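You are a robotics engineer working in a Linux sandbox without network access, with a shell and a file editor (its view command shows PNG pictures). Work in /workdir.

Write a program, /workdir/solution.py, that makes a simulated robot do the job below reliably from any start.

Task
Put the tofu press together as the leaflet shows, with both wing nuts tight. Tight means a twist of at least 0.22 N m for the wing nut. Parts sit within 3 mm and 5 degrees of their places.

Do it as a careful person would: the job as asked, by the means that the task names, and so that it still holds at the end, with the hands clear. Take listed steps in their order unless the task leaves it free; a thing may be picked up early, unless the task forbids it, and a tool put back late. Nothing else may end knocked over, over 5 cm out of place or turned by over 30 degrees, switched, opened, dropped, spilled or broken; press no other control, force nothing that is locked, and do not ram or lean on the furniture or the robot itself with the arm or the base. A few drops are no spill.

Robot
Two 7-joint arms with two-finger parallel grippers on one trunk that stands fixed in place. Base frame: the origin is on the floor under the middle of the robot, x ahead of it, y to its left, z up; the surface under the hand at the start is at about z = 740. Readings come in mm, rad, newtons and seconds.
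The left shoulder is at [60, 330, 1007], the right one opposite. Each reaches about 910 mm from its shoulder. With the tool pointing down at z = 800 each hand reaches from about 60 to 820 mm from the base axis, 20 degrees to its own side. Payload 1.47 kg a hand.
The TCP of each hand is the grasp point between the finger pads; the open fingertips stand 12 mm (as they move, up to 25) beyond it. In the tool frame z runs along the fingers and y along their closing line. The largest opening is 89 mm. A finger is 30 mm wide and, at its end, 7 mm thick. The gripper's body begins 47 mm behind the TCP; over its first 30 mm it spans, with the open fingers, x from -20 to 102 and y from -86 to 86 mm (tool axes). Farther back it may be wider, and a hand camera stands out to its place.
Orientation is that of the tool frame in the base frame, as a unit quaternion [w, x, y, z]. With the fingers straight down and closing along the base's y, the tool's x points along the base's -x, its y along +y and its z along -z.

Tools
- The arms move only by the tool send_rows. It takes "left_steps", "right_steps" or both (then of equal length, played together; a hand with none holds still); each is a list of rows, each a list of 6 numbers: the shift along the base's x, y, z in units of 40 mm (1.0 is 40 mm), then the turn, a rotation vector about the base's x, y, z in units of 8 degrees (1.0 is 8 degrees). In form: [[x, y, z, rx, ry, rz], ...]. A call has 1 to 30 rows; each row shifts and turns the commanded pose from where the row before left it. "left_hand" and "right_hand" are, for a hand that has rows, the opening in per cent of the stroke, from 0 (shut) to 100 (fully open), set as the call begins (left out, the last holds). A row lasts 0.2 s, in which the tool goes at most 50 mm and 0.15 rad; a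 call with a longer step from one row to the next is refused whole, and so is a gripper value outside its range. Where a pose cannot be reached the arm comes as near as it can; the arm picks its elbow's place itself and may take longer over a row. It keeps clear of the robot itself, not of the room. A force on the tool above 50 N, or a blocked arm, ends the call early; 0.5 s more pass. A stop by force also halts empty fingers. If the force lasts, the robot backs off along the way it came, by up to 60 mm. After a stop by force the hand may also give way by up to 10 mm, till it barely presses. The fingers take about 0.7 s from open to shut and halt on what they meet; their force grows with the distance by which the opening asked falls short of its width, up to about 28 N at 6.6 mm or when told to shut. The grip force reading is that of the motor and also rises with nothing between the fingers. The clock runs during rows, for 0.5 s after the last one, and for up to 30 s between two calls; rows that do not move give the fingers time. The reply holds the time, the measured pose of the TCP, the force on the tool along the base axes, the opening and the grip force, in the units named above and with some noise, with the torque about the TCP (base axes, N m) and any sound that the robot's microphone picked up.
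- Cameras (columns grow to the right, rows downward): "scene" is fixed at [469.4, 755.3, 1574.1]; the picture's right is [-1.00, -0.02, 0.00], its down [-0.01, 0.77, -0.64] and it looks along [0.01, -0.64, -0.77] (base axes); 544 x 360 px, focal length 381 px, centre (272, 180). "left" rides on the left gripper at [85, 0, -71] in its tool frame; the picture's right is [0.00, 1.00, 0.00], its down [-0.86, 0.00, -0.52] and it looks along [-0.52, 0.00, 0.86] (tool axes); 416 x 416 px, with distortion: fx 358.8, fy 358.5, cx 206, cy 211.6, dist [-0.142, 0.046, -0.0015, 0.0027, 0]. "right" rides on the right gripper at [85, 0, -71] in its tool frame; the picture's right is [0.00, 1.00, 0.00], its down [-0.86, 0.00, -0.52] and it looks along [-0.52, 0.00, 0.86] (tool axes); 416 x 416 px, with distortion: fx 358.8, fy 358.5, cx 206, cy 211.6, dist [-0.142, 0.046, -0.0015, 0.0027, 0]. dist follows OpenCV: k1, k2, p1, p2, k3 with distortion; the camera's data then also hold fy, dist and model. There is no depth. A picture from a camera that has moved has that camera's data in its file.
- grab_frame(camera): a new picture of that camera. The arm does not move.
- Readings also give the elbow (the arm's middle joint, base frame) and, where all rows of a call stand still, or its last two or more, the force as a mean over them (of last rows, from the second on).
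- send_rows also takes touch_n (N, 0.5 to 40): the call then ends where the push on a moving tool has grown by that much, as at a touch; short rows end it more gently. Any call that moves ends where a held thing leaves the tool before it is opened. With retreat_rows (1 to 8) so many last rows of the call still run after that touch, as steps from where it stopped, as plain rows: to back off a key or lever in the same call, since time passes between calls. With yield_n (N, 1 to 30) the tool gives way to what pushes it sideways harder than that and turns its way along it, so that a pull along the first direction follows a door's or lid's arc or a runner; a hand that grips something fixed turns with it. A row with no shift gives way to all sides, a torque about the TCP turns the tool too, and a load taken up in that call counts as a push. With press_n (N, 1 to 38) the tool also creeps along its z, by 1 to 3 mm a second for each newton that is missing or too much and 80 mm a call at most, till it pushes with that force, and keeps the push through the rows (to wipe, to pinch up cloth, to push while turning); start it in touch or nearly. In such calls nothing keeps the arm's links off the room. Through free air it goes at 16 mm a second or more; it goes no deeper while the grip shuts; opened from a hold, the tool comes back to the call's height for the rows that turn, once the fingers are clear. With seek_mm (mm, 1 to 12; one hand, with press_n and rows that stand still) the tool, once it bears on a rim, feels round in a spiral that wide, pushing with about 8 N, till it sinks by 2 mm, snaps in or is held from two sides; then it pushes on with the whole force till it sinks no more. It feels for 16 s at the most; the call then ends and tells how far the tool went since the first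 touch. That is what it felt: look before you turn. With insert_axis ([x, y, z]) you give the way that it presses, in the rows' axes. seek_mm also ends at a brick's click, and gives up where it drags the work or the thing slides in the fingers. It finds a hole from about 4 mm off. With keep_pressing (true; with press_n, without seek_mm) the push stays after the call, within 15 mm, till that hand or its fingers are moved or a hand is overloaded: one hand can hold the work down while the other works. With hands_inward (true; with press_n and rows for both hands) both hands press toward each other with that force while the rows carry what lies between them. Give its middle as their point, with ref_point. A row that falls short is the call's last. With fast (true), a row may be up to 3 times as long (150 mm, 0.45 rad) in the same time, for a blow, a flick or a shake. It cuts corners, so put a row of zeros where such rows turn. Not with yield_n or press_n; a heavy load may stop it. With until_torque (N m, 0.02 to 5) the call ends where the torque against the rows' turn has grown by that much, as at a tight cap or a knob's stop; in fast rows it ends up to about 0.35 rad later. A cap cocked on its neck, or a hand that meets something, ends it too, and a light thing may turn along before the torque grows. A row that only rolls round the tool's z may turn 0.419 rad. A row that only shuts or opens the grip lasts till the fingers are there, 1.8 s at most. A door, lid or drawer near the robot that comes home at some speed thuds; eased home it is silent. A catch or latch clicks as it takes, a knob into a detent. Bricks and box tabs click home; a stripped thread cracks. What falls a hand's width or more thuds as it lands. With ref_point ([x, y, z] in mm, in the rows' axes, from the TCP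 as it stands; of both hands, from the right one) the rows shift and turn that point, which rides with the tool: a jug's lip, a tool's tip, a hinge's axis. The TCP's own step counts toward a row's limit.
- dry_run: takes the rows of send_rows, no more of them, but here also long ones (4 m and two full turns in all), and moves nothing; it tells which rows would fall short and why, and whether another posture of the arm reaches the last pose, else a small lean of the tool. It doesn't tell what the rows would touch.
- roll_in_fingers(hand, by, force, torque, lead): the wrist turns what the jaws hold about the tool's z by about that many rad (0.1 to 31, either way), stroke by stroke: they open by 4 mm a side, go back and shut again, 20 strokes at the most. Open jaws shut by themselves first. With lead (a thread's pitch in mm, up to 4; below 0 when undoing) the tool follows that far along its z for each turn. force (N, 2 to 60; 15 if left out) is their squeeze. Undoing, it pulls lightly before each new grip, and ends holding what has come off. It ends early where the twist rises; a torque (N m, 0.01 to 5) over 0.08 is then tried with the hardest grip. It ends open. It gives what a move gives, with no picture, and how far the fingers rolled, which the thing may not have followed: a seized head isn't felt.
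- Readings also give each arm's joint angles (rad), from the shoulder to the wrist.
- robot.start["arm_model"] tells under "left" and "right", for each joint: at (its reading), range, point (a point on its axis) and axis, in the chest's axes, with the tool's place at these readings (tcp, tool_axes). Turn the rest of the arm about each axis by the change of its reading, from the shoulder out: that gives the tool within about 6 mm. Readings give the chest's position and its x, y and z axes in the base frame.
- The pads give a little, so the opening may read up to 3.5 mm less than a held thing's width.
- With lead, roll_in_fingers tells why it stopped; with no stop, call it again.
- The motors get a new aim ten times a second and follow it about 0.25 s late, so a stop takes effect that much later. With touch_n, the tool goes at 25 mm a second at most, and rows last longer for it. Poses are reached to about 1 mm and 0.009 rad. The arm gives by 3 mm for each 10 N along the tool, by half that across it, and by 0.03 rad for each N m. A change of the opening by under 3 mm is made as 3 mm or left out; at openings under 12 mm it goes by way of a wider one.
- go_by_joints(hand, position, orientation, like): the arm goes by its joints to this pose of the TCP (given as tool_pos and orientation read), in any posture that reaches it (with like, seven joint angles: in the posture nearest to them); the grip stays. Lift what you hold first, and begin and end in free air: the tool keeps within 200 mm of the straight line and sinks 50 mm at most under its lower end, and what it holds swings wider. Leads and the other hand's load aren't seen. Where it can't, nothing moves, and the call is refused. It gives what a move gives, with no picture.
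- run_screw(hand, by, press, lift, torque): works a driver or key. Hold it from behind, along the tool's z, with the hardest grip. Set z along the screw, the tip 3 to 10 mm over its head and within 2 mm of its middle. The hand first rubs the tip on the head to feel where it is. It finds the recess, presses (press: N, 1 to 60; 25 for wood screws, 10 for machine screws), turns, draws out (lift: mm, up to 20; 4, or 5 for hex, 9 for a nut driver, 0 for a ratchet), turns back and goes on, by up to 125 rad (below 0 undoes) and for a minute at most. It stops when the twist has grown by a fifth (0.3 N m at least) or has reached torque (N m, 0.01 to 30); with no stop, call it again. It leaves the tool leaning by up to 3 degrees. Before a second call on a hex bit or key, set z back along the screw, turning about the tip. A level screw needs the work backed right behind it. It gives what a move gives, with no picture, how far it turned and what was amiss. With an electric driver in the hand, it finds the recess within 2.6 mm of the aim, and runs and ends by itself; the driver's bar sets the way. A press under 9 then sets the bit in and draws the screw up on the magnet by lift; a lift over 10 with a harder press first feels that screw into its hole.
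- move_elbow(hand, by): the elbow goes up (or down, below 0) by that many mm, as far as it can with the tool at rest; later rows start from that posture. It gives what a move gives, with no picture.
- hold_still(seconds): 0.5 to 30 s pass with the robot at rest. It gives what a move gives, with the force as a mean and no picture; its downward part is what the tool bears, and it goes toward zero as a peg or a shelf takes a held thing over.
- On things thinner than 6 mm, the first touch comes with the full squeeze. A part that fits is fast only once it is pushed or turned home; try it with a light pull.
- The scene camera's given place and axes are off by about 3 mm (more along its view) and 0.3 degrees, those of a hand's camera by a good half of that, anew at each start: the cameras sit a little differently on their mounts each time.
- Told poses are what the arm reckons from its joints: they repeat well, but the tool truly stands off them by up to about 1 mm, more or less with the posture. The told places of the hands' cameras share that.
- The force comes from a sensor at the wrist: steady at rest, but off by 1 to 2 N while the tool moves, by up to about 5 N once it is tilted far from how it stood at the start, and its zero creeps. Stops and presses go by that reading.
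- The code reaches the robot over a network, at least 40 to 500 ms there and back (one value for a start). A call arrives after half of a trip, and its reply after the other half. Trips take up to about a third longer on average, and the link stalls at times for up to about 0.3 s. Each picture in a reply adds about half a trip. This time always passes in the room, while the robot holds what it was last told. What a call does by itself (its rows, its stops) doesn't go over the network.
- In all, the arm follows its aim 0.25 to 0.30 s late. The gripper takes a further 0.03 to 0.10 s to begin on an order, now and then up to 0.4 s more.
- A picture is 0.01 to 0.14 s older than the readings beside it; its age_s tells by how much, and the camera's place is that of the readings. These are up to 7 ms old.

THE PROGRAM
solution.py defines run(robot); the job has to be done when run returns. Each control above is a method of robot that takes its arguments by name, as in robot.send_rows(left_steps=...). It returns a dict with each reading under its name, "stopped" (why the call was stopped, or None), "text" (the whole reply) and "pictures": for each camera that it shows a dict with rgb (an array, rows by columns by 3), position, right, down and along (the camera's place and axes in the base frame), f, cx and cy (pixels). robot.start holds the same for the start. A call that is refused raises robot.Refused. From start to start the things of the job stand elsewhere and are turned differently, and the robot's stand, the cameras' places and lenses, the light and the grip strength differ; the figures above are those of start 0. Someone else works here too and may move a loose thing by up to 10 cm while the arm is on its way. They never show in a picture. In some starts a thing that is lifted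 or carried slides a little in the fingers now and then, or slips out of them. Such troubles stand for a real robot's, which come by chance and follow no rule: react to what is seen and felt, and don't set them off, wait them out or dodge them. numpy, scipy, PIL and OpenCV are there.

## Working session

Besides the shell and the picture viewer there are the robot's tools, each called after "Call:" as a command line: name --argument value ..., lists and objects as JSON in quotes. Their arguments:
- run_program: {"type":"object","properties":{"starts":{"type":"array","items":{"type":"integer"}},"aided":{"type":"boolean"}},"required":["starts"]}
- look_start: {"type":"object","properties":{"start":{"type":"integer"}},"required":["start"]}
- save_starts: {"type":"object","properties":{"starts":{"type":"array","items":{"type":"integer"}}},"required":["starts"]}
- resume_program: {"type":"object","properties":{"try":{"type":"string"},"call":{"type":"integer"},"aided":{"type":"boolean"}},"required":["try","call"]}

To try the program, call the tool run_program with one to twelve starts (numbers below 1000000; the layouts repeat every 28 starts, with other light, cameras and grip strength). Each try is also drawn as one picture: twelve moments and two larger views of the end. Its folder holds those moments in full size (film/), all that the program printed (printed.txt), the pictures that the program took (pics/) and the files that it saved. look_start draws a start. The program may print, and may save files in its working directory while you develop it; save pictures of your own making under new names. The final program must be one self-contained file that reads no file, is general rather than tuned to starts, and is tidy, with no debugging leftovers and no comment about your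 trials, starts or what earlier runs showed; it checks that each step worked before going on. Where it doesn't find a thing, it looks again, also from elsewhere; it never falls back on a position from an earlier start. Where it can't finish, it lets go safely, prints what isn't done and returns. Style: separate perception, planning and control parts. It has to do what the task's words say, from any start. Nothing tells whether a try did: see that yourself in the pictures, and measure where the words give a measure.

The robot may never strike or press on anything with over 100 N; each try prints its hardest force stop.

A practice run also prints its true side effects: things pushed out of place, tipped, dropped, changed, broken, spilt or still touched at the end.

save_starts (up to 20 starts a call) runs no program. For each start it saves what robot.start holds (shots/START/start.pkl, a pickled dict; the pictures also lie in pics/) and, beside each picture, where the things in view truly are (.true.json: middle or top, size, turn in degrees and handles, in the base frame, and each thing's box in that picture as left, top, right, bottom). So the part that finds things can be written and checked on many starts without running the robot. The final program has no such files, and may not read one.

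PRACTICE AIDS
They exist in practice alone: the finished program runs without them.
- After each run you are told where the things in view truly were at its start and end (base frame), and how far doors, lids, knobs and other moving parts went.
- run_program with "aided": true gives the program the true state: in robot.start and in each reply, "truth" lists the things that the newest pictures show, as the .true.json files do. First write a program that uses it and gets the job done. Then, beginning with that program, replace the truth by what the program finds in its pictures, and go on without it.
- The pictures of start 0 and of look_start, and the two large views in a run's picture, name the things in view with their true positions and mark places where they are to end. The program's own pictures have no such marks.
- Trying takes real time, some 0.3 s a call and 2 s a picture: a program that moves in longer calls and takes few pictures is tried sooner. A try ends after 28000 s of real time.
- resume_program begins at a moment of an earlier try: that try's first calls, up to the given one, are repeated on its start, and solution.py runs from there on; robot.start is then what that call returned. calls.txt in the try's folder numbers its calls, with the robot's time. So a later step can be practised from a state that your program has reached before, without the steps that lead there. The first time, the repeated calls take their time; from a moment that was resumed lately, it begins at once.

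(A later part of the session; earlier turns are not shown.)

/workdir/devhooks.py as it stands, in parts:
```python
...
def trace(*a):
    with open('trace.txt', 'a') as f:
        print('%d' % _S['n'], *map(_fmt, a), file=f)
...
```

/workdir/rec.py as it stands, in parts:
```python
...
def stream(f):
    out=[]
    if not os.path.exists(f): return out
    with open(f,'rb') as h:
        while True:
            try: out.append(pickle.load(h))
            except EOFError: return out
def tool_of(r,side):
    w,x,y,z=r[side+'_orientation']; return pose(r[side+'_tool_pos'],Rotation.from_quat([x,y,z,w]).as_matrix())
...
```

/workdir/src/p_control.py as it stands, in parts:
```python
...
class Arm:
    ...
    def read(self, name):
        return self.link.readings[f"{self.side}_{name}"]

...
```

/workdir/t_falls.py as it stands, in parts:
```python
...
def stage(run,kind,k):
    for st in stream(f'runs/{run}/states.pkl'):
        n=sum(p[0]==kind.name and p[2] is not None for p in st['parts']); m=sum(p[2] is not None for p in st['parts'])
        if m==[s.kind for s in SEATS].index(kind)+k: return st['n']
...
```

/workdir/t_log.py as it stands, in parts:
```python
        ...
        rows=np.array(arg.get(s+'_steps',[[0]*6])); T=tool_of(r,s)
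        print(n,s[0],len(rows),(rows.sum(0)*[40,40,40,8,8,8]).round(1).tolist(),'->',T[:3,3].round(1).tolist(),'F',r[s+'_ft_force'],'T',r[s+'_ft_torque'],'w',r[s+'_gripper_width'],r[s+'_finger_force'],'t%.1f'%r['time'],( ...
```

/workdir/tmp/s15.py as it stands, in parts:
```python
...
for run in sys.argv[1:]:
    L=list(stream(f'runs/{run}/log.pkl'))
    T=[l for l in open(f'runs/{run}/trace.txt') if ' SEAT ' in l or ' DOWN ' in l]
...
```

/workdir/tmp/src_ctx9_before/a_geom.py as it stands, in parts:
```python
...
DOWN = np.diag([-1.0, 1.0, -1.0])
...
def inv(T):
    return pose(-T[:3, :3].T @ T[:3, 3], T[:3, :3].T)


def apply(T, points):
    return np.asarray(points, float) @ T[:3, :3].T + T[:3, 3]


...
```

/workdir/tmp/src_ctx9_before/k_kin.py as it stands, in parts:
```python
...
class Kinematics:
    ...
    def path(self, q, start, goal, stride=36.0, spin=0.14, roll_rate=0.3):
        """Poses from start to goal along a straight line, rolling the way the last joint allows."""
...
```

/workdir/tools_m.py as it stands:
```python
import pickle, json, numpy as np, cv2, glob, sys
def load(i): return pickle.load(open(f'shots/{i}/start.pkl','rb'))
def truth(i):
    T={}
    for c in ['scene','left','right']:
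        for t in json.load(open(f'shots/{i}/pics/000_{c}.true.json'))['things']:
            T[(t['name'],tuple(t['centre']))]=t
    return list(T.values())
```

```bash
cd /workdir && python - <<'E'
from tools_m import *
for n in range(28):
    T=truth(n); b=[t for t in T if t['name']=='press base'][0]['centre']
    s=''
    for t in T:
        c=t['centre']
        if (t['name']=='wing nut' and (t['tilt']>3)) or (t['name']=='nylon washer' and (t['tilt']>3 or c[2]<757)):
            s+=' %s(%d,%d,%d t%d)'%(t['name'][-3:].upper() if 'nut' in t['name'] else 'w',c[0]-b[0],c[1]-b[1],c[2],t['tilt'])
    print(n,b[:2],s)
print(T[0])
E
grep -h "wing nut DOWN" -A6 runs/0[123]*/trace.txt | grep "DOWN\|gripped\|TROUBLE" | cut -c1-160; python - <<'E'
import importlib
for m in ('mujoco','pybullet','trimesh','numba'):
    try: importlib.import_module(m); print(m,'yes')
    except Exception as e: print(m,'no')
E
```

```text
0 [550.0, 100.0]  NUT(-133,-17,762 t90)
1 [450.0, 150.0]  NUT(-11,-334,762 t90)
2 [650.0, 0.0]  w(-195,145,744 t0) NUT(-176,7,750 t85)
3 [550.0, -50.0]  NUT(46,-367,762 t90)
4 [600.0, 0.0]  w(-169,271,752 t90) NUT(-114,-235,762 t90)
5 [600.0, 150.0]  w(-186,44,744 t0) NUT(-158,-60,762 t90)
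6 [500.0, 50.0]  w(-173,41,744 t0) NUT(-57,-402,762 t90)
7 [500.0, -50.0]  w(-172,-198,752 t90) w(167,-212,752 t52) NUT(-178,6,747 t119)
8 [450.0, 50.0]  w(-178,187,744 t0) NUT(-130,-64,762 t90)
9 [450.0, 150.0]  w(-180,-179,744 t180) w(-168,37,751 t49) NUT(-107,-88,762 t90)
10 [600.0, 100.0]  NUT(-172,-212,750 t142)
11 [550.0, -50.0]  w(-172,265,752 t90) NUT(-158,-124,762 t90)
12 [550.0, 100.0]  NUT(-111,-41,762 t90)
13 [550.0, 50.0]  NUT(-168,-195,751 t70)
14 [550.0, 50.0]  w(-173,-141,744 t0) NUT(-140,-288,762 t90)
15 [450.0, 100.0]  w(-181,-243,744 t180) NUT(-141,-321,762 t90)
16 [550.0, 100.0]  w(173,3,744 t0) NUT(-168,-291,750 t73)
17 [500.0, 50.0]  NUT(54,-432,751 t93)
18 [550.0, -50.0]  NUT(-150,-249,762 t90)
19 [450.0, 150.0]  w(-192,-3,744 t0) NUT(-128,-360,762 t90)
20 [650.0, 0.0]  w(-174,95,744 t0) NUT(-29,-347,762 t90)
21 [450.0, 0.0]  w(-168,-65,752 t56) NUT(173,-333,748 t90)
22 [550.0, 0.0]  NUT(-151,-89,762 t90)
23 [500.0, 150.0]  NUT(-172,-298,750 t76)
24 [400.0, 100.0]  w(193,31,744 t0) w(-168,-202,751 t46) NUT(-84,-414,762 t90)
25 [500.0, -50.0]  NUT(-129,-228,762 t90)
26 [550.0, 50.0]  w(-167,11,752 t52) NUT(-157,-204,762 t90)
27 [500.0, 50.0]  NUT(-75,-373,762 t90)
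{'name': 'drain plate', 'centre': [455.0, 345.0, 765.0], 'size': [166.0, 58.0, 8.0], 'yaw': -90.0, 'tilt': 0, 'foot_top_z': [761.0, 769.0]}
473 wing nut DOWN right cost 50.1 [598.1 -416.1 761.1] tilt 89.4 lean 0.00 0.00 w 34.0 skew 0 firm False to [444.4 -291.3 761.2] 89.4
479    gripped 33.6 34.0 (-0.60 0.10 3.0)
498 wing nut DOWN right cost 51.2 [445.2 -290.8 761.3] tilt 89.5 lean 0.00 0.00 w 36.0 skew 0 firm False to [444.4 -291.3 761.2] 89.5
504    gripped 33.6 36.0 (-0.70 0.00 2.8)
527 wing nut DOWN left cost 49.8 [446.3 -292.5 761.2] tilt 90.2 lean 15.8 0.00 w 22 skew 0 firm True to [609.9 248.5 760.6] 90.0
534    gripped 22.0 22 (0.60 2.5 4.0)
556 wing nut DOWN left cost 42.7 [612.4 249.2 761.7] tilt 88.9 lean 0.00 0.00 w 34.0 skew 0 firm False to [609.9 248.5 761.3] 88.9
562    gripped 33.2 34.0 (0.60 -0.20 1.7)
582 wing nut DOWN left cost 43.9 [607.5 248.7 762.0] tilt 89.6 lean 0.00 0.00 w 36.0 skew 0 firm False to [609.9 248.5 761.2] 89.6
592    gripped 34.0 36.0 (0.50 0.00 -0.10)
611 wing nut DOWN left cost 49.4 [609.6 248.6 761.9] tilt 89.2 lean 0.00 0.00 w 34.0 skew 0 firm False to [609.9 248.5 761.2] 89.2
618    gripped 34.0 34.0 (0.80 -0.10 -0.10)
638 wing nut DOWN left cost 53.4 [610.1 248.0 761.6] tilt 89.2 lean 0.00 0.00 w 32.0 skew 0 firm False to [609.9 248.5 761.2] 89.2
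645    gripped 22.0 32.0 (0.50 0.10 0.40)
665 wing nut DOWN left cost 52.2 [606.7 251.0 762.0] tilt 89.7 lean 15.8 0.00 w 22 skew 0 firm True to [609.9 248.5 760.6] 90.0
672    gripped 22.0 22 (-0.30 0.40 0.50)
695 wing nut DOWN left cost 55.9 [607.5 246.9 761.7] tilt 90.7 lean 0.00 0.00 w 36.0 skew 0 firm False to [609.9 248.5 761.1] 90.7
701    gripped 33.2 36.0 (1.1 0.50 2.4)
720 wing nut DOWN left cost 57.2 [608.4 246.1 762.1] tilt 89.4 lean 0.91 0.91 w 22 skew 0 firm True to [609.9 248.5 761.2] 89.4
726    gripped 20.4 22 (0.10 -0.20 0.60)
473 wing nut DOWN right cost 60.1 [598.1 -416.1 761.1] tilt 89.4 lean 35.0 30.4 w 41 skew 0 firm True to [609.9 248.5 766.7] 24.0
486    gripped 14.8 41 (1.5 -0.90 4.5)
486 TROUBLE the fingers closed to 15 mm on the wing nut
498 wing nut DOWN right cost 80.3 [598.5 -406.3 761.2] tilt 90.2 lean 25.0 41.2 w 41 skew 0 firm True to [609.9 248.5 769.7] 24.0
512    gripped 41.2 41 (1.2 -0.80 3.9)
668 wing nut DOWN left cost 47.9 [401.0 -90.1 761.5] tilt 90.2 lean 45.0 29.2 w 41 skew 0 firm True to [611.1 299.7 766.4] 16.0
682    gripped 13.7 41 (0.10 -2.4 3.9)
682 TROUBLE the fingers closed to 14 mm on the wing nut
695 wing nut DOWN right cost 59.3 [414.9 -92.1 761.0] tilt 89.9 lean 25.0 40.9 w 41 skew 0 firm True to [446.1 299.8 769.8] 24.0
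698 TROUBLE the right hand was stopped 4 mm and 13 degrees from its aim
700 wing nut DOWN right cost 62.2 [414.9 -92.1 761.0] tilt 89.9 lean 25.0 40.9 w 41 skew 0 firm True to [446.1 299.8 770.1] 24.0
714    gripped 41.3 41 (0.50 0.30 1.9)
716 TROUBLE the right hand was stopped 109 mm and 36 degrees from its aim
500 wing nut DOWN left cost 48.2 [322.1 -44.1 745.8] tilt 117.4 lean 2.6 30.0 w 42 skew 0 firm True to [561.4 249.4 760.6] 90.0
507    gripped 41.9 42 (-0.10 1.7 6.9)
509 TROUBLE the wing nut has slipped out
504 wing nut DOWN left cost 70.1 [444.3 91.7 761.2] tilt 90.2 lean 1.6 60.2 w 41 skew 0 firm True to [525.8 -61.3 766.4] 30.0
518    gripped 41.0 41 (0.00 -0.10 2.2)
414 wing nut DOWN left cost 90.9 [472.7 7.8 749.3] tilt 85.5 lean 0.00 22.4 w 30.0 skew 0 firm False to [575.1 300.3 761.2] 85.0
425 TROUBLE the wing nut is not where it was
434 wing nut DOWN left cost 101.7 [471.8 13.4 746.3] tilt 117.0 lean 0.00 32.0 w 18.0 skew 0 firm False to [575.1 300.3 764.8] 85.0
439    gripped 11.2 18.0 (-3.6 0.20 0.70)
460 wing nut DOWN left cost 65.5 [583.0 306.1 760.2] tilt 117.9 lean 0.02 32.9 w 41 skew 0 firm True to [575.1 300.3 761.2] 85.0
470    gripped 42.0 41 (-0.10 0.00 2.1)
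490 wing nut DOWN left cost 61.6 [578.2 302.1 761.2] tilt 90.7 lean 1.6 60.7 w 41 skew 0 firm True to [575.1 300.3 766.6] 30.0
502    gripped 41.2 41 (-0.70 0.20 2.5)
577 wing nut DOWN right cost 77.3 [426.1 -323.3 761.1] tilt 89.4 lean 1.6 59.4 w 41 skew 0 firm True to [424.8 -159.7 766.2] 30.0
590    gripped 41.3 41 (-0.50 0.50 1.6)
473 wing nut DOWN right cost 95.7 [488.0 -236.4 761.8] tilt 90.1 lean 1.6 60.1 w 41 skew 0 firm True to [526.0 299.5 767.2] 30.0
488    gripped 41.2 41 (-1.3 -0.20 5.4)
481 wing nut DOWN right cost 73.3 [344.9 60.7 761.3] tilt 90.1 lean 1.0 15.8 w 22 skew 0 firm True to [419.5 -89.7 762.4] 85.0
488    gripped 22.0 22 (-1.0 -1.3 0.70)
508 wing nut DOWN left cost 75.5 [420.5 -90.8 761.2] tilt 90.6 lean 1.6 60.6 w 41 skew 0 firm True to [419.5 -89.7 766.2] 30.0
521    gripped 41.4 41 (-1.1 0.70 2.4)
426 wing nut DOWN right cost 101.4 [427.8 -111.6 748.8] tilt 139.7 lean 0.00 4.7 w 40.0 skew 0 firm False to [525.6 -110.6 763.7] 135.0
432    gripped 15.1 40.0 (0.50 -0.60 2.5)
454 wing nut DOWN right cost 87.4 [523.0 -98.0 763.8] tilt 179.9 lean 20.0 24.9 w 40.0 skew 0 firm False to [525.6 -110.6 762.8] 135.0
459    gripped 40.3 40.0 (0.30 0.20 0.00)
478 wing nut DOWN left cost 70.6 [522.5 -105.0 760.8] tilt 90.4 lean 1.6 60.4 w 41 skew 0 firm True to [525.6 -110.6 766.5] 30.0
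491    gripped 40.9 41 (1.6 -0.60 3.3)
408 wing nut DOWN right cost 69.3 [440.7 -184.2 761.6] tilt 90.9 lean 1.6 60.9 w 41 skew 0 firm True to [435.0 -89.2 766.5] 30.0
419    gripped 41.5 41 (-0.50 0.80 1.5)
538 wing nut DOWN right cost 96.4 [453.7 -12.9 761.6] tilt 90.4 lean 20.0 26.8 w 26.0 skew 0 firm False to [450.0 -89.2 761.8] 135.0
547    gripped 11.5 26.0 (-1.3 -2.5 9.1)
549 TROUBLE the wing nut has slipped out
568 wing nut DOWN left cost 99.2 [446.2 -9.9 762.2] tilt 89.0 lean 20.0 29.1 w 28.0 skew 0 firm False to [450.0 -89.2 762.2] 135.0
574    gripped 25.7 28.0 (0.80 -1.3 3.2)
575 TROUBLE the wing nut has slipped out
592 wing nut DOWN right cost 69.1 [449.8 -11.8 767.2] tilt 46.4 lean 20.0 19.5 w 32.0 skew 0 firm False to [450.0 -89.2 768.5] 30.0
601    gripped 15.6 32.0 (-0.90 0.40 -0.20)
458 wing nut DOWN left cost 71.8 [321.2 -44.2 746.3] tilt 117.3 lean 0.01 32.3 w 41 skew 0 firm True to [425.2 250.5 760.9] 85.0
472    gripped 42.0 41 (-0.40 0.30 3.4)
492 wing nut DOWN left cost 56.5 [423.4 251.3 760.8] tilt 90.6 lean 1.6 60.6 w 41 skew 0 firm True to [500.2 250.4 766.2] 30.0
503    gripped 41.2 41 (-0.70 0.20 3.4)
529 wing nut DOWN right cost 89.3 [621.3 -348.8 762.3] tilt 90.4 lean 1.6 60.4 w 41 skew 0 firm True to [574.3 -330.2 767.7] 30.0
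542    gripped 41.2 41 (1.1 -0.60 2.7)
562 wing nut DOWN right cost 41.8 [572.3 -332.1 765.5] tilt 0.05 lean 0.05 0.00 w 42 skew 0 firm True to [574.3 -330.2 765.5] 0.00
567    gripped 42.0 42 (0.20 -0.30 0.30)
585 wing nut DOWN right cost 43.7 [574.3 -330.3 765.4] tilt 0.09 lean 0.09 0.00 w 42 skew 0 firm True to [574.3 -330.2 765.5] 0.00
590    gripped 42.0 42 (0.00 -0.20 0.00)
608 wing nut DOWN right cost 51.1 [573.8 -330.0 765.4] tilt 0.07 lean 20.1 20.0 w 42 skew 0 firm True to [574.3 -330.2 765.5] 0.00
614    gripped 42.0 42 (0.00 -0.20 0.30)
632 wing nut DOWN right cost 52.6 [573.5 -329.3 765.4] tilt 0.05 lean 20.0 20.0 w 42 skew 0 firm True to [574.3 -330.2 765.5] 0.00
639    gripped 42.0 42 (-0.40 0.10 0.50)
658 wing nut DOWN right cost 54.6 [574.3 -330.2 765.5] tilt 0.12 lean 20.1 20.0 w 42 skew 0 firm True to [574.3 -330.2 765.5] 0.00
663    gripped 42.0 42 (-0.30 -0.30 0.30)
681 wing nut DOWN right cost 56.6 [574.2 -330.1 765.5] tilt 0.06 lean 20.0 20.0 w 42 skew 0 firm True to [574.3 -330.2 765.5] 0.00
687    gripped 42.0 42 (-0.30 -0.30 0.30)
706 wing nut DOWN right cost 62.9 [574.3 -330.5 765.5] tilt 0.13 lean 0.13 0.00 w 15.5 skew 0 firm True to [574.3 -330.2 765.5] 0.00
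712    gripped 15.9 15.5 (-0.40 -0.30 0.70)
730 wing nut DOWN right cost 64.9 [573.9 -330.7 765.4] tilt 0.03 lean 0.03 0.00 w 15.5 skew 0 firm True to [574.3 -330.2 765.5] 0.00
735    gripped 15.9 15.5 (-0.10 0.10 0.30)
753 wing nut DOWN right cost 72.7 [574.1 -329.4 765.4] tilt 0.06 lean 0.06 0.00 w 42 skew 0 firm True to [574.3 -330.2 765.5] 0.00
760    gripped 42.0 42 (0.10 0.10 0.90)
488 wing nut DOWN right cost 89.6 [622.9 -333.3 746.3] tilt 90.0 lean 0.00 16.2 w 24.0 skew 0 firm False to [524.7 -240.4 760.1] 85.0
495    gripped 16.8 24.0 (2.5 0.00 3.6)
517 wing nut DOWN right cost 55.8 [534.7 -247.3 759.7] tilt 117.5 lean 0.02 32.5 w 41 skew 0 firm True to [524.7 -240.4 761.6] 85.0
531    gripped 42.0 41 (0.30 0.60 3.4)
552 wing nut DOWN right cost 70.2 [526.7 -237.6 759.8] tilt 117.4 lean 0.02 17.6 w 41 skew 0 firm True to [524.7 -240.4 761.2] 135.0
562    gripped 42.0 41 (-0.30 0.20 3.2)
581 wing nut DOWN right cost 60.9 [527.8 -238.7 760.1] tilt 89.4 lean 1.6 59.4 w 41 skew 0 firm True to [524.7 -240.4 765.4] 30.0
593    gripped 41.1 41 (0.40 0.10 3.3)
474 wing nut DOWN left cost 77.1 [316.6 -317.6 760.5] tilt 90.2 lean 2.3 60.2 w 41 skew 0 firm True to [414.6 -140.9 766.1] 30.0
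487    gripped 15.7 41 (1.5 -2.8 5.0)
487 TROUBLE the fingers closed to 16 mm on the wing nut
503 wing nut DOWN right cost 79.6 [314.0 -320.9 760.0] tilt 90.0 lean 20.0 43.9 w 14.0 skew 0 firm False to [414.6 -140.9 766.5] 30.0
509    gripped 4.8 14.0 (4.1 -5.6 4.1)
390 wing nut DOWN right cost 68.4 [622.7 -349.9 761.8] tilt 91.3 lean 1.5 61.3 w 41 skew 0 firm True to [575.8 -331.7 767.0] 30.0
402    gripped 41.3 41 (0.50 1.4 2.4)
509 wing nut DOWN right cost 141.7 [701.2 -176.7 762.8] tilt 84.8 lean 20.0 37.4 w 16.0 skew 0 firm False to [576.1 298.3 763.1] 85.0
516    gripped 10.8 16.0 (0.20 1.3 5.5)
518 TROUBLE the wing nut has slipped out
537 wing nut DOWN right cost 124.4 [704.3 -178.9 763.1] tilt 85.0 lean 0.00 55.0 w 24.0 skew 0 firm False to [576.1 298.3 767.0] 30.0
543    gripped 13.3 24.0 (1.5 -1.5 4.3)
545 TROUBLE the wing nut has slipped out
877 wing nut DOWN right cost 90.3 [622.9 -333.7 746.3] tilt 89.8 lean 0.00 16.6 w 24.0 skew 0 firm False to [524.7 -240.4 760.3] 85.0
883    gripped 16.5 24.0 (2.1 0.50 5.5)
887 TROUBLE the right hand was stopped 23 mm and 0 degrees from its aim
890 TROUBLE the right hand was stopped 23 mm and 0 degrees from its aim
893 TROUBLE the right hand was stopped 23 mm and 0 degrees from its aim
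444 wing nut DOWN right cost 76.4 [444.9 -349.9 761.4] tilt 90.5 lean 1.6 60.6 w 41 skew 0 firm True to [426.0 -160.1 766.7] 30.0
457    gripped 41.3 41 (0.00 -0.20 2.5)
446 wing nut DOWN right cost 81.4 [382.4 -145.3 750.6] tilt 71.6 lean 0.00 41.6 w 28.0 skew 0 firm False to [445.3 -130.4 766.5] 30.0
453    gripped 11.5 28.0 (0.80 0.60 7.1)
454 TROUBLE the wing nut has slipped out
470 wing nut DOWN right cost 41.8 [374.7 -119.2 750.5] tilt 0.07 lean 0.07 0.00 w 42 skew 0 firm True to [445.3 -130.4 764.3] 0.00
475    gripped 42.0 42 (0.50 -1.3 2.6)
435 wing nut DOWN right cost 105.7 [620.6 -344.8 761.4] tilt 90.4 lean 1.6 60.4 w 41 skew 0 firm True to [576.2 298.7 767.0] 30.0
448    gripped 41.2 41 (-0.10 0.90 2.7)
431 wing nut DOWN left cost 72.3 [383.0 -190.3 751.2] tilt 73.7 lean 0.00 43.7 w 28.0 skew 0 firm False to [475.8 -110.5 767.3] 30.0
440    gripped 12.0 28.0 (1.0 0.50 9.9)
441 TROUBLE the wing nut has slipped out
436 wing nut DOWN left cost 65.4 [371.7 -279.7 760.8] tilt 89.8 lean 1.6 59.8 w 41 skew 0 firm True to [424.1 -290.2 766.3] 30.0
450    gripped 41.6 41 (0.10 -0.80 2.7)
428 wing nut DOWN right cost 74.9 [393.3 -151.5 761.0] tilt 90.1 lean 1.6 60.1 w 41 skew 0 firm True to [476.0 350.9 766.5] 30.0
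441    gripped 41.2 41 (0.20 -0.50 2.4)
mujoco yes
pybullet no
trimesh no
numba no
```

```bash
cd /workdir && cat rec.py dev.py t_plan.py t_stress.py; cat src/a_geom.py src/b_shapes.py | grep -v '^\s*$' | head -230
```

```text
from dev import *
def stream(f):
    out=[]
    if not os.path.exists(f): return out
    with open(f,'rb') as h:
        while True:
            try: out.append(pickle.load(h))
            except EOFError: return out
def tool_of(r,side):
    w,x,y,z=r[side+'_orientation']; return pose(r[side+'_tool_pos'],Rotation.from_quat([x,y,z,w]).as_matrix())
class Rec:
    def __init__(s,run):
        s.dir=glob.glob(f'runs/{run}')[0]; s.pics={r[0]:r for r in stream(s.dir+'/pictures.pkl')}; s.fits={r[0]:r for r in stream(s.dir+'/fits.pkl')}; s.L={}
        s.err={}
        for n,r in s.fits.items():
            if n in s.pics: s.err[s.pics[n][1]]=r[2][-1]
        for n in sorted(s.pics)[:13]: s.view(n)
    def view(s,n):
        _,side,p,r,_=s.pics[n]; p=dict(p); p['rgb']=cv2.imdecode(p['rgb'],1); T=tool_of(r,side)
        if side not in s.L: s.L[side]=Lens(p,T); s.L[side].error=s.err.get(side,np.zeros(6))
        return View(s.L[side],p,T,r[side+'_gripper_width'])
    def placed(s,n): return [(KN[k].shape,T) for k,T in s.fits[n][3]]
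import glob,pickle,time,sys,json,os
for f in sorted(glob.glob('/workdir/src/[a-z]_*.py')): exec(compile(open(f).read(),f,'exec'))
exec(open('/workdir/devhooks.py').read())
VERB=bool(os.environ.get('D'))
def trace(*a):
    if VERB: print(*a)
def sketch(*a): pass
from tools_m import load,truth
np.set_printoptions(precision=1,suppress=True,linewidth=170)
KN={k.name:k for k in (BASE,PLATE,LONG_WALL,SHORT_WALL,LID,BAR,WASHER,NUT)}
from dev import *
class FR:
    class Refused(Exception): pass
    def __init__(s,start): s.start=start
def scene_from_rec(n):
    f=f'tmp/scene{n}.pkl'
    sc=Scene(); sc.base,sc.mat,w,ps=pickle.load(open(f,'rb'))
    for fr,h,T in w: s=Shape(); s.frames,s.halves=fr,h; sc.walls.append((s,T))
    sc.parts=[Part(KN[k],T) for k,T in ps]; read_racks(sc); sc.unexplored=[]
    return sc
def tell(tag,part,pl,t0):
    a=part.pose@pl.grip.first; b=pl.goal@pl.grip.hold
    if V_ or tag!='seat' or pl.cost>24: print('  ',tag,part.kind.name,part.pose[:3,3].round(),'%.0f'%angle(part.pose[:3,2],Z),pl.arm.side[0],'cost %.0f'%pl.cost,'w',pl.grip.width,'' if pl.grip.firm else 'rough','lean %.0f %.0f'%(angle(a[:3,2],-Z),angle(b[:3,2],-Z)),'skew',pl.grip.skew,'goal',pl.goal[:3,3].round(),'%.0f'%angle(pl.goal[:3,2],Z),'rise',pl.rise,'%.1fs'%(time.time()-t0))
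def simulate(sc,m):
    for seat in SEATS:
        if not sc.loose(seat.kind): continue
        for k in range(4):
            t0=time.time()
            try: pl,part=plan_next(sc,seat.kind,m.arms,m.obstacles_without); straight=pl.seat
            except Trouble as e: print('   NONE',e,[p.pose[:3,3].round() for p in sc.loose(seat.kind)]); part=sc.loose(seat.kind)[0]; straight=sc.free_seats(seat.kind)[0]; break
            tell('seat' if straight else 'down',part,pl,t0)
            if pl.giver: print('      PASS',pl.giver.goal[:3,3].round())
            if straight:
                a=pl.arm; part.held=True; a.held=part; a.in_hand=inv(pl.grip.hold)
                def put(a,T,w):
                    x,y,z,ww=Rotation.from_matrix(T[:3,:3]).as_quat(); r=m.link.readings
                    r[a.side+'_tool_pos']=T[:3,3]; r[a.side+'_orientation']=[ww,x,y,z]; r[a.side+'_joint angles']=a.kinematics.solve([T])[0][0]; r[a.side+'_gripper_width']=w
                at=lambda h: raised(pl.goal,h)@pl.grip.hold
                put(a,at(pl.rise),pl.grip.width); put(a.other,a.other.home,89); t0=time.time()
                o=side_viewpoints(a.other,a,[at(pl.seat.entry+8),at(0),backed(at(0),45)],sc); ok=None
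                for k,(c,T) in enumerate(o[:5]):
                    try: route(a.other,T,m.obstacles(a.other,beside=True),a.other.shape()); ok=k; break
                    except Trouble: pass
                if V_ or ok is None or o[ok][0]>35:
                    P=raised(pl.goal,pl.rise)[:3,3]; e=(T@a.lens.mount)[:3,3] if o else P
                    print('      helper',part.kind.name,a.other.side[0],len(o),ok,ok is not None and ('cost %.0f'%c,(e-P).round(),'apart %.0f'%angle(e-P,(a.tool@a.lens.mount)[:3,3]-P)),'%.1fs'%(time.time()-t0))
                put(a,a.home,89); a.held=None; part.held=False
                break
            up=angle(pl.goal[:3,2],Z); up=min(up,180-up) if len(part.kind.symmetry)>2 else up
            if up<=SELF_RIGHTING.get(part.kind,0)+1: part.pose=level_pose(pl.goal,754-part.kind.corners[:,2].min())
            elif part.kind is NUT: part.pose=pose([*pl.goal[:2,3],762],turn(Z,40)@turn(X,90))
            else: part.pose=pl.goal
        part.seat=straight or sc.free_seats(seat.kind)[0]; part.on_base=part.seat.pose; sc.move_base(sc.base)
        if seat.kind is NUT:
            try: plan_turning(raised(part.pose,7),m.arms,sc.obstacles())
            except Trouble as e: print('   ',e)
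if __name__=='__main__':
  V_=os.environ.get('V')
  for n in map(int,sys.argv[1:]):
    sc=scene_from_rec(n); m=Mover(FR(load(n%28)),sc); print(n); T0=time.time()
    simulate(sc,m); print('   total %.0fs'%(time.time()-T0))
"""python t_stress.py run call KIND seed count where : random resting poses -> planner"""
from t_state import *
from t_plan import tell
import t_plan; t_plan.V_=1
from scipy import optimize as op
def drop(sc,kind,xy,rng,others):
    sol=Solids(others+sc.floor()+sc.walls); pts=kind.shape.skin(min(4.0,kind.radius/9)); pts=np.vstack([pts,kind.shape.edge])
    com=np.array([0,0,{'wing nut':-2.5,'pressing lid':-14}.get(kind.name,0)])
    T=pose([*xy,sc.table_z+kind.radius+40],Rotation.random(random_state=rng.integers(1e9)).as_matrix())
    def sink(T):
        for _ in range(400):
            d=sol.distance(apply(T,pts),10).min()
            if d<0.03: break
            T=raised(T,-d)
        return T
    def rest(T):
        T=raised(T,1.5)
        k=0
        while sol.distance(apply(T,pts),3).min()<0.03 and k<8: T=raised(T,1); k+=1
        return sink(T)
    T=sink(T); h=apply(T,com)[2]
    for it in range(500):
        s=8*0.992**it*(1 if kind.small else 0.6)
        P=apply(T,pts); c=P[np.argmin(sol.distance(P,3)+rng.random(len(P))*0.2)]
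        w=rng.normal(size=3)*np.radians(s)*[1,1,0.2]
        T2=rest(pose(c)@pose(R=expm(w))@pose(-c)@T); h2=apply(T2,com)[2]
        if h2<h-1e-3 and h-h2<4+kind.radius*0.1: T,h=T2,h2
    return T
if __name__=='__main__':
    run,call,kn,seed,count,where=sys.argv[1:7]; rng=np.random.default_rng(int(seed)); kind=globals()[kn]
    for n in range(int(count)):
        sc,m=state(run,int(call))
        for p in sc.loose(kind): sc.parts.remove(p)
        if where=='edge':
            s=rng.choice([-1,1]); d=rng.uniform(-4,12)*(1 if kind.small else 2)
            loc=[rng.uniform(-420,420),s*(160+d),0] if rng.random()<0.7 else [s*(420+d),rng.uniform(-160,160),0]
            xy=apply(sc.mat,loc)[:2]
        else:
            while True:
                xy=apply(sc.mat,[rng.uniform(-420,420),rng.uniform(-160,160),0])[:2]
                d=Solids(sc.things()).distance(np.array([[*xy,760.]]))[0]
                if 3<d<(22 if kind.small else 50): break
        T=drop(sc,kind,xy,rng,sc.things()); part=Part(kind,T); sc.parts.append(part); t0=time.time()
        loc=apply(inv(sc.mat),T[:3,3]).round()
        try: pl,_=plan_next(sc,kind,m.arms,m.obstacles_without); print(n,loc,end=''); tell('seat' if pl.seat else 'down',part,pl,t0); pl.giver and print('       PASS')
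        except Trouble as e:
            print(n,loc,'NONE',T[:3,3].round(),'tilt %.0f'%angle(T[:3,2],Z),T[:3,2].round(2),T[:3,0].round(2),'%.1fs'%(time.time()-t0)); pickle.dump((run,call,kn,T),open(f'tmp/none_{kn}_{seed}_{n}.pkl','wb'))
        sys.stdout.flush()
import contextlib
import copy
import functools
import itertools
import cv2
import numpy as np
from scipy import ndimage, optimize
from scipy.spatial.transform import Rotation
# ======================================================================================
# Geometry.  Poses are 4x4 matrices; lengths are mm; angles are degrees unless named rad.
# ======================================================================================
X, Y, Z = np.eye(3)
DOWN = np.diag([-1.0, 1.0, -1.0])
def unit(v):
    v = np.asarray(v, float)
    return v / np.maximum(np.linalg.norm(v, axis=-1, keepdims=True), 1e-12)
def expm(rotvec):
    return Rotation.from_rotvec(rotvec).as_matrix()
def logm(R):
    return Rotation.from_matrix(R).as_rotvec()
def turn(axis, degrees):
    return expm(unit(axis) * np.radians(degrees))
def swing(a, b):
    """The shortest rotation that takes direction a to direction b."""
    a, b = unit(a), unit(b)
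    axis = np.cross(a, b)
    if np.linalg.norm(axis) < 1e-9:
        axis = np.cross(a, X if abs(a[0]) < 0.9 else Y)
    return expm(unit(axis) * np.arccos(np.clip(a @ b, -1, 1)))
def angle(a, b):
    return np.degrees(np.arccos(np.clip(unit(a) @ unit(b), -1, 1)))
def pose(p=(0, 0, 0), R=None):
    T = np.eye(4)
    T[:3, 3] = p
    if R is not None:
        T[:3, :3] = R
    return T
def inv(T):
    return pose(-T[:3, :3].T @ T[:3, 3], T[:3, :3].T)
def apply(T, points):
    return np.asarray(points, float) @ T[:3, :3].T + T[:3, 3]
def shifted(T, by):
    return pose(T[:3, 3] + by, T[:3, :3])
def raised(T, by):
    return shifted(T, by * Z)
def nudged(T, step):
    """T moved by step[:3] and turned about its own origin by the rotation vector step[3:]."""
    return pose(T[:3, 3] + step[:3], expm(step[3:]) @ T[:3, :3])
def offset(A, B):
    """The step that takes pose A to pose B."""
    return np.r_[B[:3, 3] - A[:3, 3], logm(B[:3, :3] @ A[:3, :3].T)]
def gap(A, B):
    """Distance and angle between two poses."""
    step = offset(A, B)
    return np.linalg.norm(step[:3]), np.degrees(np.linalg.norm(step[3:]))
def heading(T):
    return np.degrees(np.arctan2(T[1, 0], T[0, 0]))
def orthonormal(M):
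    u, _, vt = np.linalg.svd(M)
    return u @ vt
# ======================================================================================
# Models of the kit and of the hand.  A part's x is its long side, its z is up as assembled.
# ======================================================================================
class Shape:
    """A rigid body: boxes that fill it, and points along its edges with the faces that meet there."""
    def __init__(self, colour=None, spacing=3.0):
        self.colour, self.spacing = colour, spacing
        self.frames, self.halves = np.zeros((0, 4, 4)), np.zeros((0, 3))
        self.edge, self.tangent, self.face_a, self.face_b = np.zeros((4, 0, 3))
        self.smooth, self.inner = np.zeros((2, 0), bool)
    def box(self, low, high, frame=np.eye(4)):
        low, high = np.array(low, float), np.array(high, float)
        self.frames = np.append(self.frames, [frame @ pose((low + high) / 2)], 0)
        self.halves = np.append(self.halves, [np.abs(high - low) / 2], 0)
        return self
    def rod(self, radius, low, high, at=(0, 0), n=6):
        a, b = radius * np.cos(np.pi / 2 / n), radius * np.sin(np.pi / 2 / n)
        for i in range(n):
            self.box([-a, -b, low], [a, b, high], pose([*at, 0], turn(Z, 180 * i / n)))
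        return self
    def line(self, a, b, face_a, face_b, smooth=False, inner=False):
        n = max(1, round(np.linalg.norm(b - a) / self.spacing))
        self.edge = np.vstack([self.edge, a + np.outer((np.arange(n) + 0.5) / n, b - a)])
        self.tangent = np.vstack([self.tangent, [unit(b - a)] * n])
        self.face_a = np.vstack([self.face_a, [face_a] * n])
        self.face_b = np.vstack([self.face_b, [face_b] * n])
        self.smooth = np.append(self.smooth, [smooth] * n)
        self.inner = np.append(self.inner, [inner] * n)
    def prism(self, outline, low, high, frame=np.eye(4), knob=False):
        """The edges of an anticlockwise outline drawn out along the frame's z; a knob is rounded and has no foot."""
        R = frame[:3, :3]
        lower, upper = (apply(frame, np.c_[outline, np.full(len(outline), z)]) for z in (low, high))
        sides = unit(np.cross(np.roll(lower, -1, 0) - lower, upper - lower))
        for i, side in enumerate(sides):
            j = (i + 1) % len(outline)
            self.line(upper[i], upper[j], R[:, 2], side, smooth=knob)
            if not knob:
                self.line(lower[i], lower[j], -R[:, 2], side)
            if np.cross(side, sides[j]) @ R[:, 2] > 0:
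                self.line(lower[j], upper[j], side, sides[j], smooth=knob or side @ sides[j] > 0.6)
        return self
    def opening(self, outline, height, facing=1):
        """The rim of a hole or groove in a face that looks up (or down)."""
        rim = np.c_[outline, np.full(len(outline), height)]
        for a, b in zip(rim, np.roll(rim, -1, 0)):
            self.line(a, b, facing * Z, unit(np.cross(Z, b - a)), inner=True)
        return self
    def bore(self, radius, at, low, high):
        rim = circle(radius, at, 12)
        return self.opening(rim, high).opening(rim, low, -1)
    def add(self, other, T=np.eye(4), grow=0.0):
        """Take in the boxes of another shape."""
        self.frames = np.append(self.frames, T @ other.frames, 0)
        self.halves = np.append(self.halves, other.halves + grow, 0)
        return self
    def corners(self):
        signs = np.array(list(itertools.product((-1, 1), repeat=3)))
        return np.array([apply(F, signs * h) for F, h in zip(self.frames, self.halves)])
    def skin(self, spacing):
        """Points all over the boxes."""
        points = []
        for F, h in zip(self.frames, self.halves):
            grid = np.stack(np.meshgrid(*[np.linspace(-e, e, int(2 * e / spacing) + 2) for e in h]), -1).reshape(-1, 3)
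            points.append(apply(F, grid[(np.abs(grid) > h - 1e-6).any(1)]))
        points = np.vstack(points)
        return points[Solids([(self, np.eye(4))]).distance(points) > -0.5]
class Solids:
    """The boxes of several placed shapes, for distances and lines of sight."""
    def __init__(self, placed):
        placed = list(placed)
        frames = np.concatenate([T @ s.frames for s, T in placed] + [np.zeros((0, 4, 4))])
        self.halves = np.concatenate([s.halves for s, _ in placed] + [np.zeros((0, 3))])
        self.R, self.p = frames[:, :3, :3], frames[:, :3, 3]
    def distance(self, points, reach=60.0):
        """Signed distance of each point from the nearest box, counted up to reach."""
        flat = points.reshape(-1, 3)
        best = np.full(len(flat), reach)
        spans = (np.abs(self.R) @ self.halves[..., None])[..., 0] + reach
        near = ((self.p + spans > flat.min(0)) & (self.p - spans < flat.max(0))).all(1)
        for R, p, h in zip(self.R[near], self.p[near], self.halves[near]):
            out = np.abs(R.T @ flat.T - (p @ R)[:, None]) - h[:, None]
            best = np.minimum(best, np.sqrt((np.maximum(out, 0) ** 2).sum(0)) + np.minimum(out.max(0), 0))
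        return best.reshape(points.shape[:-1])
    def clearance(self, shape, poses, reach=30.0):
        """For each pose of a shape, how far it is at least from all the boxes, counted up to reach."""
        F = np.asarray(poses)[:, None] @ shape.frames
        centres, radii = F[..., :3, 3], np.linalg.norm(shape.halves, axis=1)
        best = np.full(len(F), reach)
        for B, p, h in zip(self.R, self.p, self.halves):
            outside = np.maximum(np.abs((centres - p) @ B) - h, 0)
            i, j = np.nonzero((outside ** 2).sum(2) < (radii + reach) ** 2)
            if len(i):
                own, d = F[i, j, :3, :3].transpose(0, 2, 1) @ B, (centres[i, j] - p) @ B
                crossed = np.cross(own[:, :, None], np.eye(3)).reshape(-1, 9, 3)
                axes = np.concatenate([own, np.broadcast_to(np.eye(3), own.shape), unit(crossed + 1e-7)], 1)
                spans = np.abs(axes) @ h + (np.abs(axes @ own.transpose(0, 2, 1)) * shape.halves[j, None]).sum(2)
                np.minimum.at(best, i, (np.abs(axes @ d[..., None])[..., 0] - spans).max(1))
        return best
    def hides(self, points, eye, grow=0.0, lead=0.4):
        """Which points lie behind some box as seen from the eye."""
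        if not len(self.p) or not len(points):
            return np.zeros(len(points), bool)
        rays = points - eye
        length = np.linalg.norm(rays, axis=1)
        origin = np.einsum("bij,bi->bj", self.R, eye - self.p)[..., None]
        way = self.R.transpose(0, 2, 1) @ (rays / length[:, None]).T
        scale = 1 / np.where(np.abs(way) < 1e-9, 1e-9, way)
        middle, spread = -origin * scale, (self.halves[..., None] + grow) * np.abs(scale)
        enter, leave = (middle - spread).max(1), (middle + spread).min(1)
        return ((enter < leave) & (enter < length - lead) & (enter > 0)).any(0)
def circle(radius, at=(0, 0), n=20):
    a = np.arange(n) * 2 * np.pi / n
    return at + radius / np.cos(np.pi / n) ** 0.7 * np.c_[np.cos(a), np.sin(a)]
def rectangle(a, b, at=(0, 0)):
    return at + np.array([[-a, -b], [a, -b], [a, b], [-a, b]], float)
```

```bash
cd /workdir && cat > tmp/nut_cases.py <<'E'
from rec import *
import re
out=[]
for d in sorted(glob.glob('runs/0[123]*')):
    if not os.path.exists(d+'/trace.txt') or not os.path.exists(d+'/states.pkl'): continue
    lines=open(d+'/trace.txt').read().split('\n')
    if not any('wing nut DOWN' in l for l in lines): continue
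    L={r[0]:r for r in stream(d+'/log.pkl')}; F=stream(d+'/fits.pkl'); S=stream(d+'/states.pkl')
    for i,l in enumerate(lines):
        if 'wing nut DOWN' not in l: continue
        side=l.split()[4]; g=[x for x in lines[i+1:i+8] if 'gripped' in x or 'wing nut DOWN' in x]
        if not g or 'gripped' not in g[0]: continue
        n=int(g[0].split()[0]); n0=int(l.split()[0])
        f=[x for x in F if x[1]=='confirm' and n0<x[0]<n]
        if not f or n not in L or n-1 not in L: continue
        st=[s for s in S if s['n']<=n][-1]
        nxt=[x for x in lines[i+1:i+10] if 'TROUBLE' in x and int(x.split()[0])<=n+3]
        r0,r1=L[n-1][3],L[n][3]
        c=dict(run=d[5:],n=n,nut=f[-1][3][0][1],tool=tool_of(r0,side),tool1=tool_of(r1,side),open=r0[side+'_gripper_width'],width=r1[side+'_gripper_width'],force=np.subtract(r1[side+'_ft_force'],r0[side+'_ft_force']),grip=r1[side+'_finger_force'],mat=st['mat'],table=st['table_z'],firm='firm True' in l,plan=float(l.split(' w ')[1].split()[0]),fail=nxt[0].split('TROUBLE')[1][:30] if nxt else '',after=[L[k][3][side+'_gripper_width'] for k in range(n+1,n+4) if k in L])
        out.append(c)
        print(c['run'],n,'firm' if c['firm'] else 'rough',c['plan'],'open',c['open'],'->',c['width'],c['after'],c['force'].round(1),c['grip'],'dtool',(c['tool1']-c['tool'])[:3,3].round(1),'loc',apply(inv(c['mat']),c['nut'][:3,3]).round(),c['nut'][2,:3].round(2).tolist(),c['fail'])
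pickle.dump(out,open('tmp/nut_cases.pkl','wb'))
E
PYTHONPATH=$PYTHONPATH:/workdir python tmp/nut_cases.py | grep -v "firm 41.0 .*-> 41\|firm 42" | cut -c1-220; python -c "import mujoco; print(mujoco.__version__)"
```

```text
015_start3 479 rough 34.0 open 47.6 -> 33.6 [33.6, 33.6, 33.6] [-0.7 -0.3  2.2] 27.1 dtool [-1.  -0.4  0.9] loc [-365.  -49.    8.] [-0.31, 0.95, 0.07] 
015_start3 504 rough 36.0 open 50.0 -> 33.6 [33.6, 33.2, 33.2] [-0.6 -0.1  2.6] 27.5 dtool [0.2 0.4 0.6] loc [-240.  104.    7.] [-0.27, 0.96, 0.0] 
015_start3 534 firm 22.0 open 36.0 -> 22.0 [22.0, 22.0, 22.0] [-0.4  4.   2. ] 28.3 dtool [1.  1.9 0.1] loc [-242.  105.    7.] [-0.26, 0.96, -0.03] 
015_start3 562 rough 34.0 open 48.0 -> 33.2 [33.2, 33.2, 33.2] [ 0.2 -0.3  1.6] 28.0 dtool [0.2 0.1 1.1] loc [301. -63.   8.] [0.26, 0.96, 0.05] 
015_start3 592 rough 36.0 open 49.6 -> 34.0 [34.0, 34.0, 33.6] [ 0.  -0.1  0. ] 28.1 dtool [0.1 0.  0.1] loc [301. -58.   8.] [0.27, 0.96, 0.01] 
015_start3 618 rough 34.0 open 48.0 -> 34.0 [34.0, 34.0, 33.6] [ 0.2 -0.1  0.3] 27.7 dtool [ 0.2 -0.1  0.2] loc [300. -60.   7.] [0.25, 0.97, 0.04] 
015_start3 645 rough 32.0 open 45.6 -> 22.0 [22.0, 22.0, 22.0] [0.2 0.  0.7] 28.3 dtool [ 0.  -0.1  0.4] loc [299. -60.   7.] [0.3, 0.95, -0.01] 
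015_start3 672 firm 22.0 open 35.6 -> 22.0 [22.0, 22.0, 22.0] [-0.4  0.3  1.1] 28.3 dtool [-0.1  0.1  0.5] loc [303. -57.   7.] [0.26, 0.97, -0.02] 
015_start3 701 rough 36.0 open 50.0 -> 33.2 [33.2, 33.2, 33.2] [1.  0.5 2.8] 27.4 dtool [0.5 0.2 0.9] loc [298. -58.   7.] [0.26, 0.96, 0.0] 
015_start3 726 firm 22.0 open 36.0 -> 20.4 [20.4, 20.4, 20.4] [-0.2 -0.3  0.9] 27.7 dtool [ 0.  -0.1  0.2] loc [297. -58.   8.] [0.31, 0.95, 0.02] 
016_start3 486 firm 41.0 open 54.7 -> 14.8 [14.8, 14.8, 24.4] [0.9 0.1 3.8] 28.1 dtool [0.8 0.1 2.4] loc [-364.  -49.    8.] [-0.27, 0.96, -0.0]  the fingers closed to 15 mm o
017_start22 682 firm 41.0 open 55.4 -> 13.7 [13.7, 23.8, 23.8] [-0.7 -1.3  3.3] 20.9 dtool [ 0.  -1.4  2. ] loc [-90. 149.   7.] [-0.27, 0.96, -0.01]  the fingers closed to 14 mm o
025_start114 439 rough 18.0 open 31.6 -> 11.2 [11.2, 11.2, 11.2] [-3.2  0.1  1. ] 28.0 dtool [-1.5 -0.2  0.1] loc [ 13. 178.  -7.] [0.02, 0.89, -0.46] 
025_start114 470 firm 41.0 open 48.8 -> 42.0 [42.0, 42.0, 42.0] [ 1.  -0.1 -0.5] 27.6 dtool [0.2 0.2 0.4] loc [306.  67.   7.] [0.03, 0.85, -0.53] 
026_start121 488 firm 22.0 open 36.1 -> 22.0 [22.0, 22.0, 22.0] [ 0.  -0.2  0.3] 27.5 dtool [0.1 0.1 0.2] loc [-90. 104.   7.] [0.26, 0.96, -0.0] 
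026_start122 432 rough 40.0 open 54.5 -> 15.1 [15.1, 15.1, 15.1] [ 0.3 -0.5  2.5] 27.4 dtool [-0.3  0.5  1.3] loc [-211.  174.   -5.] [-0.0, 0.65, -0.76] 
026_start122 459 rough 40.0 open 53.9 -> 40.3 [40.3, 40.3, 40.3] [0.  0.  0.1] 28.1 dtool [-0.1  0.   0.2] loc [-198.   78.   10.] [0.0, -0.0, -1.0] 
026_start122 491 firm 41.0 open 48.7 -> 40.9 [40.9, 40.9, 3.5] [1.3 0.1 1. ] 28.0 dtool [0.8 0.4 0.9] loc [-205.   78.    7.] [-0.25, 0.97, -0.01] 
027_start113 547 rough 26.0 open 40.3 -> 11.5 [0.0, 0.0, 0.0] [-0.6 -2.4  9.1] 22.1 dtool [ 2.1 -0.2  4.8] loc [-164.   -3.    9.] [0.28, 0.96, 0.02]  the wing nut has slipped out
027_start113 574 rough 28.0 open 41.5 -> 25.7 [14.9, 0.0, 0.0] [ 1.1 -1.7  2.6] 21.7 dtool [ 0.7 -1.4  2. ] loc [-160.    3.    8.] [-0.29, 0.96, 0.01]  the wing nut has slipped out
027_start113 601 rough 32.0 open 45.6 -> 15.6 [15.6, 15.6, 15.6] [0.1 0.  0. ] 22.0 dtool [ 0.  -0.1  0.1] loc [-163.    2.   14.] [-0.55, 0.49, 0.67] 
027_start119 472 firm 41.0 open 48.8 -> 42.0 [42.0, 42.0, 42.0] [-0.8  0.5  2.6] 27.5 dtool [0.1 0.  0.7] loc [  6. 178.  -7.] [-0.02, 0.88, -0.47] 
027_start132 712 firm 15.5 open 29.6 -> 15.9 [15.9, 15.9, 15.9] [-0.4 -0.3 -0.1] 27.9 dtool [-0.2  0.1 -0.1] loc [-330.   75.   11.] [0.0, -0.0, 1.0] 
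027_start132 735 firm 15.5 open 29.3 -> 15.9 [15.9, 15.9, 15.9] [-0.2  0.1 -0.6] 27.2 dtool [-0.1  0.   0.1] loc [-331.   76.   11.] [-0.0, 0.0, 1.0] 
029_start133 495 rough 24.0 open 38.1 -> 16.8 [15.9, 15.9, 15.9] [ 1.9 -0.2  3.5] 27.9 dtool [ 2.1 -0.2  3. ] loc [-334. -171.   -9.] [0.25, 0.97, -0.02] 
029_start133 531 firm 41.0 open 47.7 -> 42.0 [42.0, 42.0, 42.0] [0.  0.2 0.8] 27.1 dtool [0.5 0.4 0.7] loc [-247.  -85.    7.] [-0.0, 0.89, -0.46] 
029_start133 562 firm 41.0 open 48.0 -> 42.0 [42.0, 42.0, 42.0] [-0.8 -0.3  2.3] 27.7 dtool [0.2 0.  0.6] loc [-238.  -77.    6.] [-0.03, 0.89, -0.45] 
029_start136 487 firm 41.0 open 48.0 -> 15.7 [15.7, 25.3, 25.3] [ 0.8 -1.8  3.1] 28.2 dtool [-0.8 -0.9  2.6] loc [-416.   85.    7.] [0.37, 0.93, -0.01]  the fingers closed to 16 mm o
029_start136 509 rough 14.0 open 28.0 -> 4.8 [4.0, 4.0, 4.0] [ 3.9 -5.8  3.4] 26.0 dtool [ 3.  -2.2  2.7] loc [-421.   85.    8.] [0.95, 0.32, -0.0] 
029_start160 516 rough 16.0 open 30.1 -> 10.8 [0.0, 0.0, 0.0] [-0.5  0.9  5. ] 27.2 dtool [1.5 0.5 4.2] loc [-173.  -50.    8.] [-0.33, 0.94, 0.06]  the wing nut has slipped out
029_start160 543 rough 24.0 open 37.4 -> 13.3 [13.3, 0.0, 0.0] [ 1.1 -1.9  2.3] 26.7 dtool [ 1.4 -1.6  1.9] loc [-177.  -53.    8.] [-0.34, 0.94, 0.08]  the wing nut has slipped out
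032_start133 883 rough 24.0 open 38.1 -> 16.5 [15.9, 15.6, 15.6] [ 1.6 -0.4  4.9] 28.0 dtool [ 2.2 -0.2  3.9] loc [-334. -171.   -9.] [0.25, 0.97, -0.03] 
033_start125 453 rough 28.0 open 42.5 -> 11.5 [4.1, 4.1, 4.1] [0.8 0.6 8.4] 27.9 dtool [2.6 1.7 4.9] loc [-195.  168.   -3.] [0.42, 0.86, 0.29]  the wing nut has slipped out
034_start128 440 rough 28.0 open 42.5 -> 12.0 [4.1, 4.1, 13.9] [0.9 0.1 6.8] 27.8 dtool [ 1.2 -1.5  5.3] loc [-291.  169.   -4.] [-0.42, 0.87, 0.25]  the wing nut has slipped out
3.10.0
```

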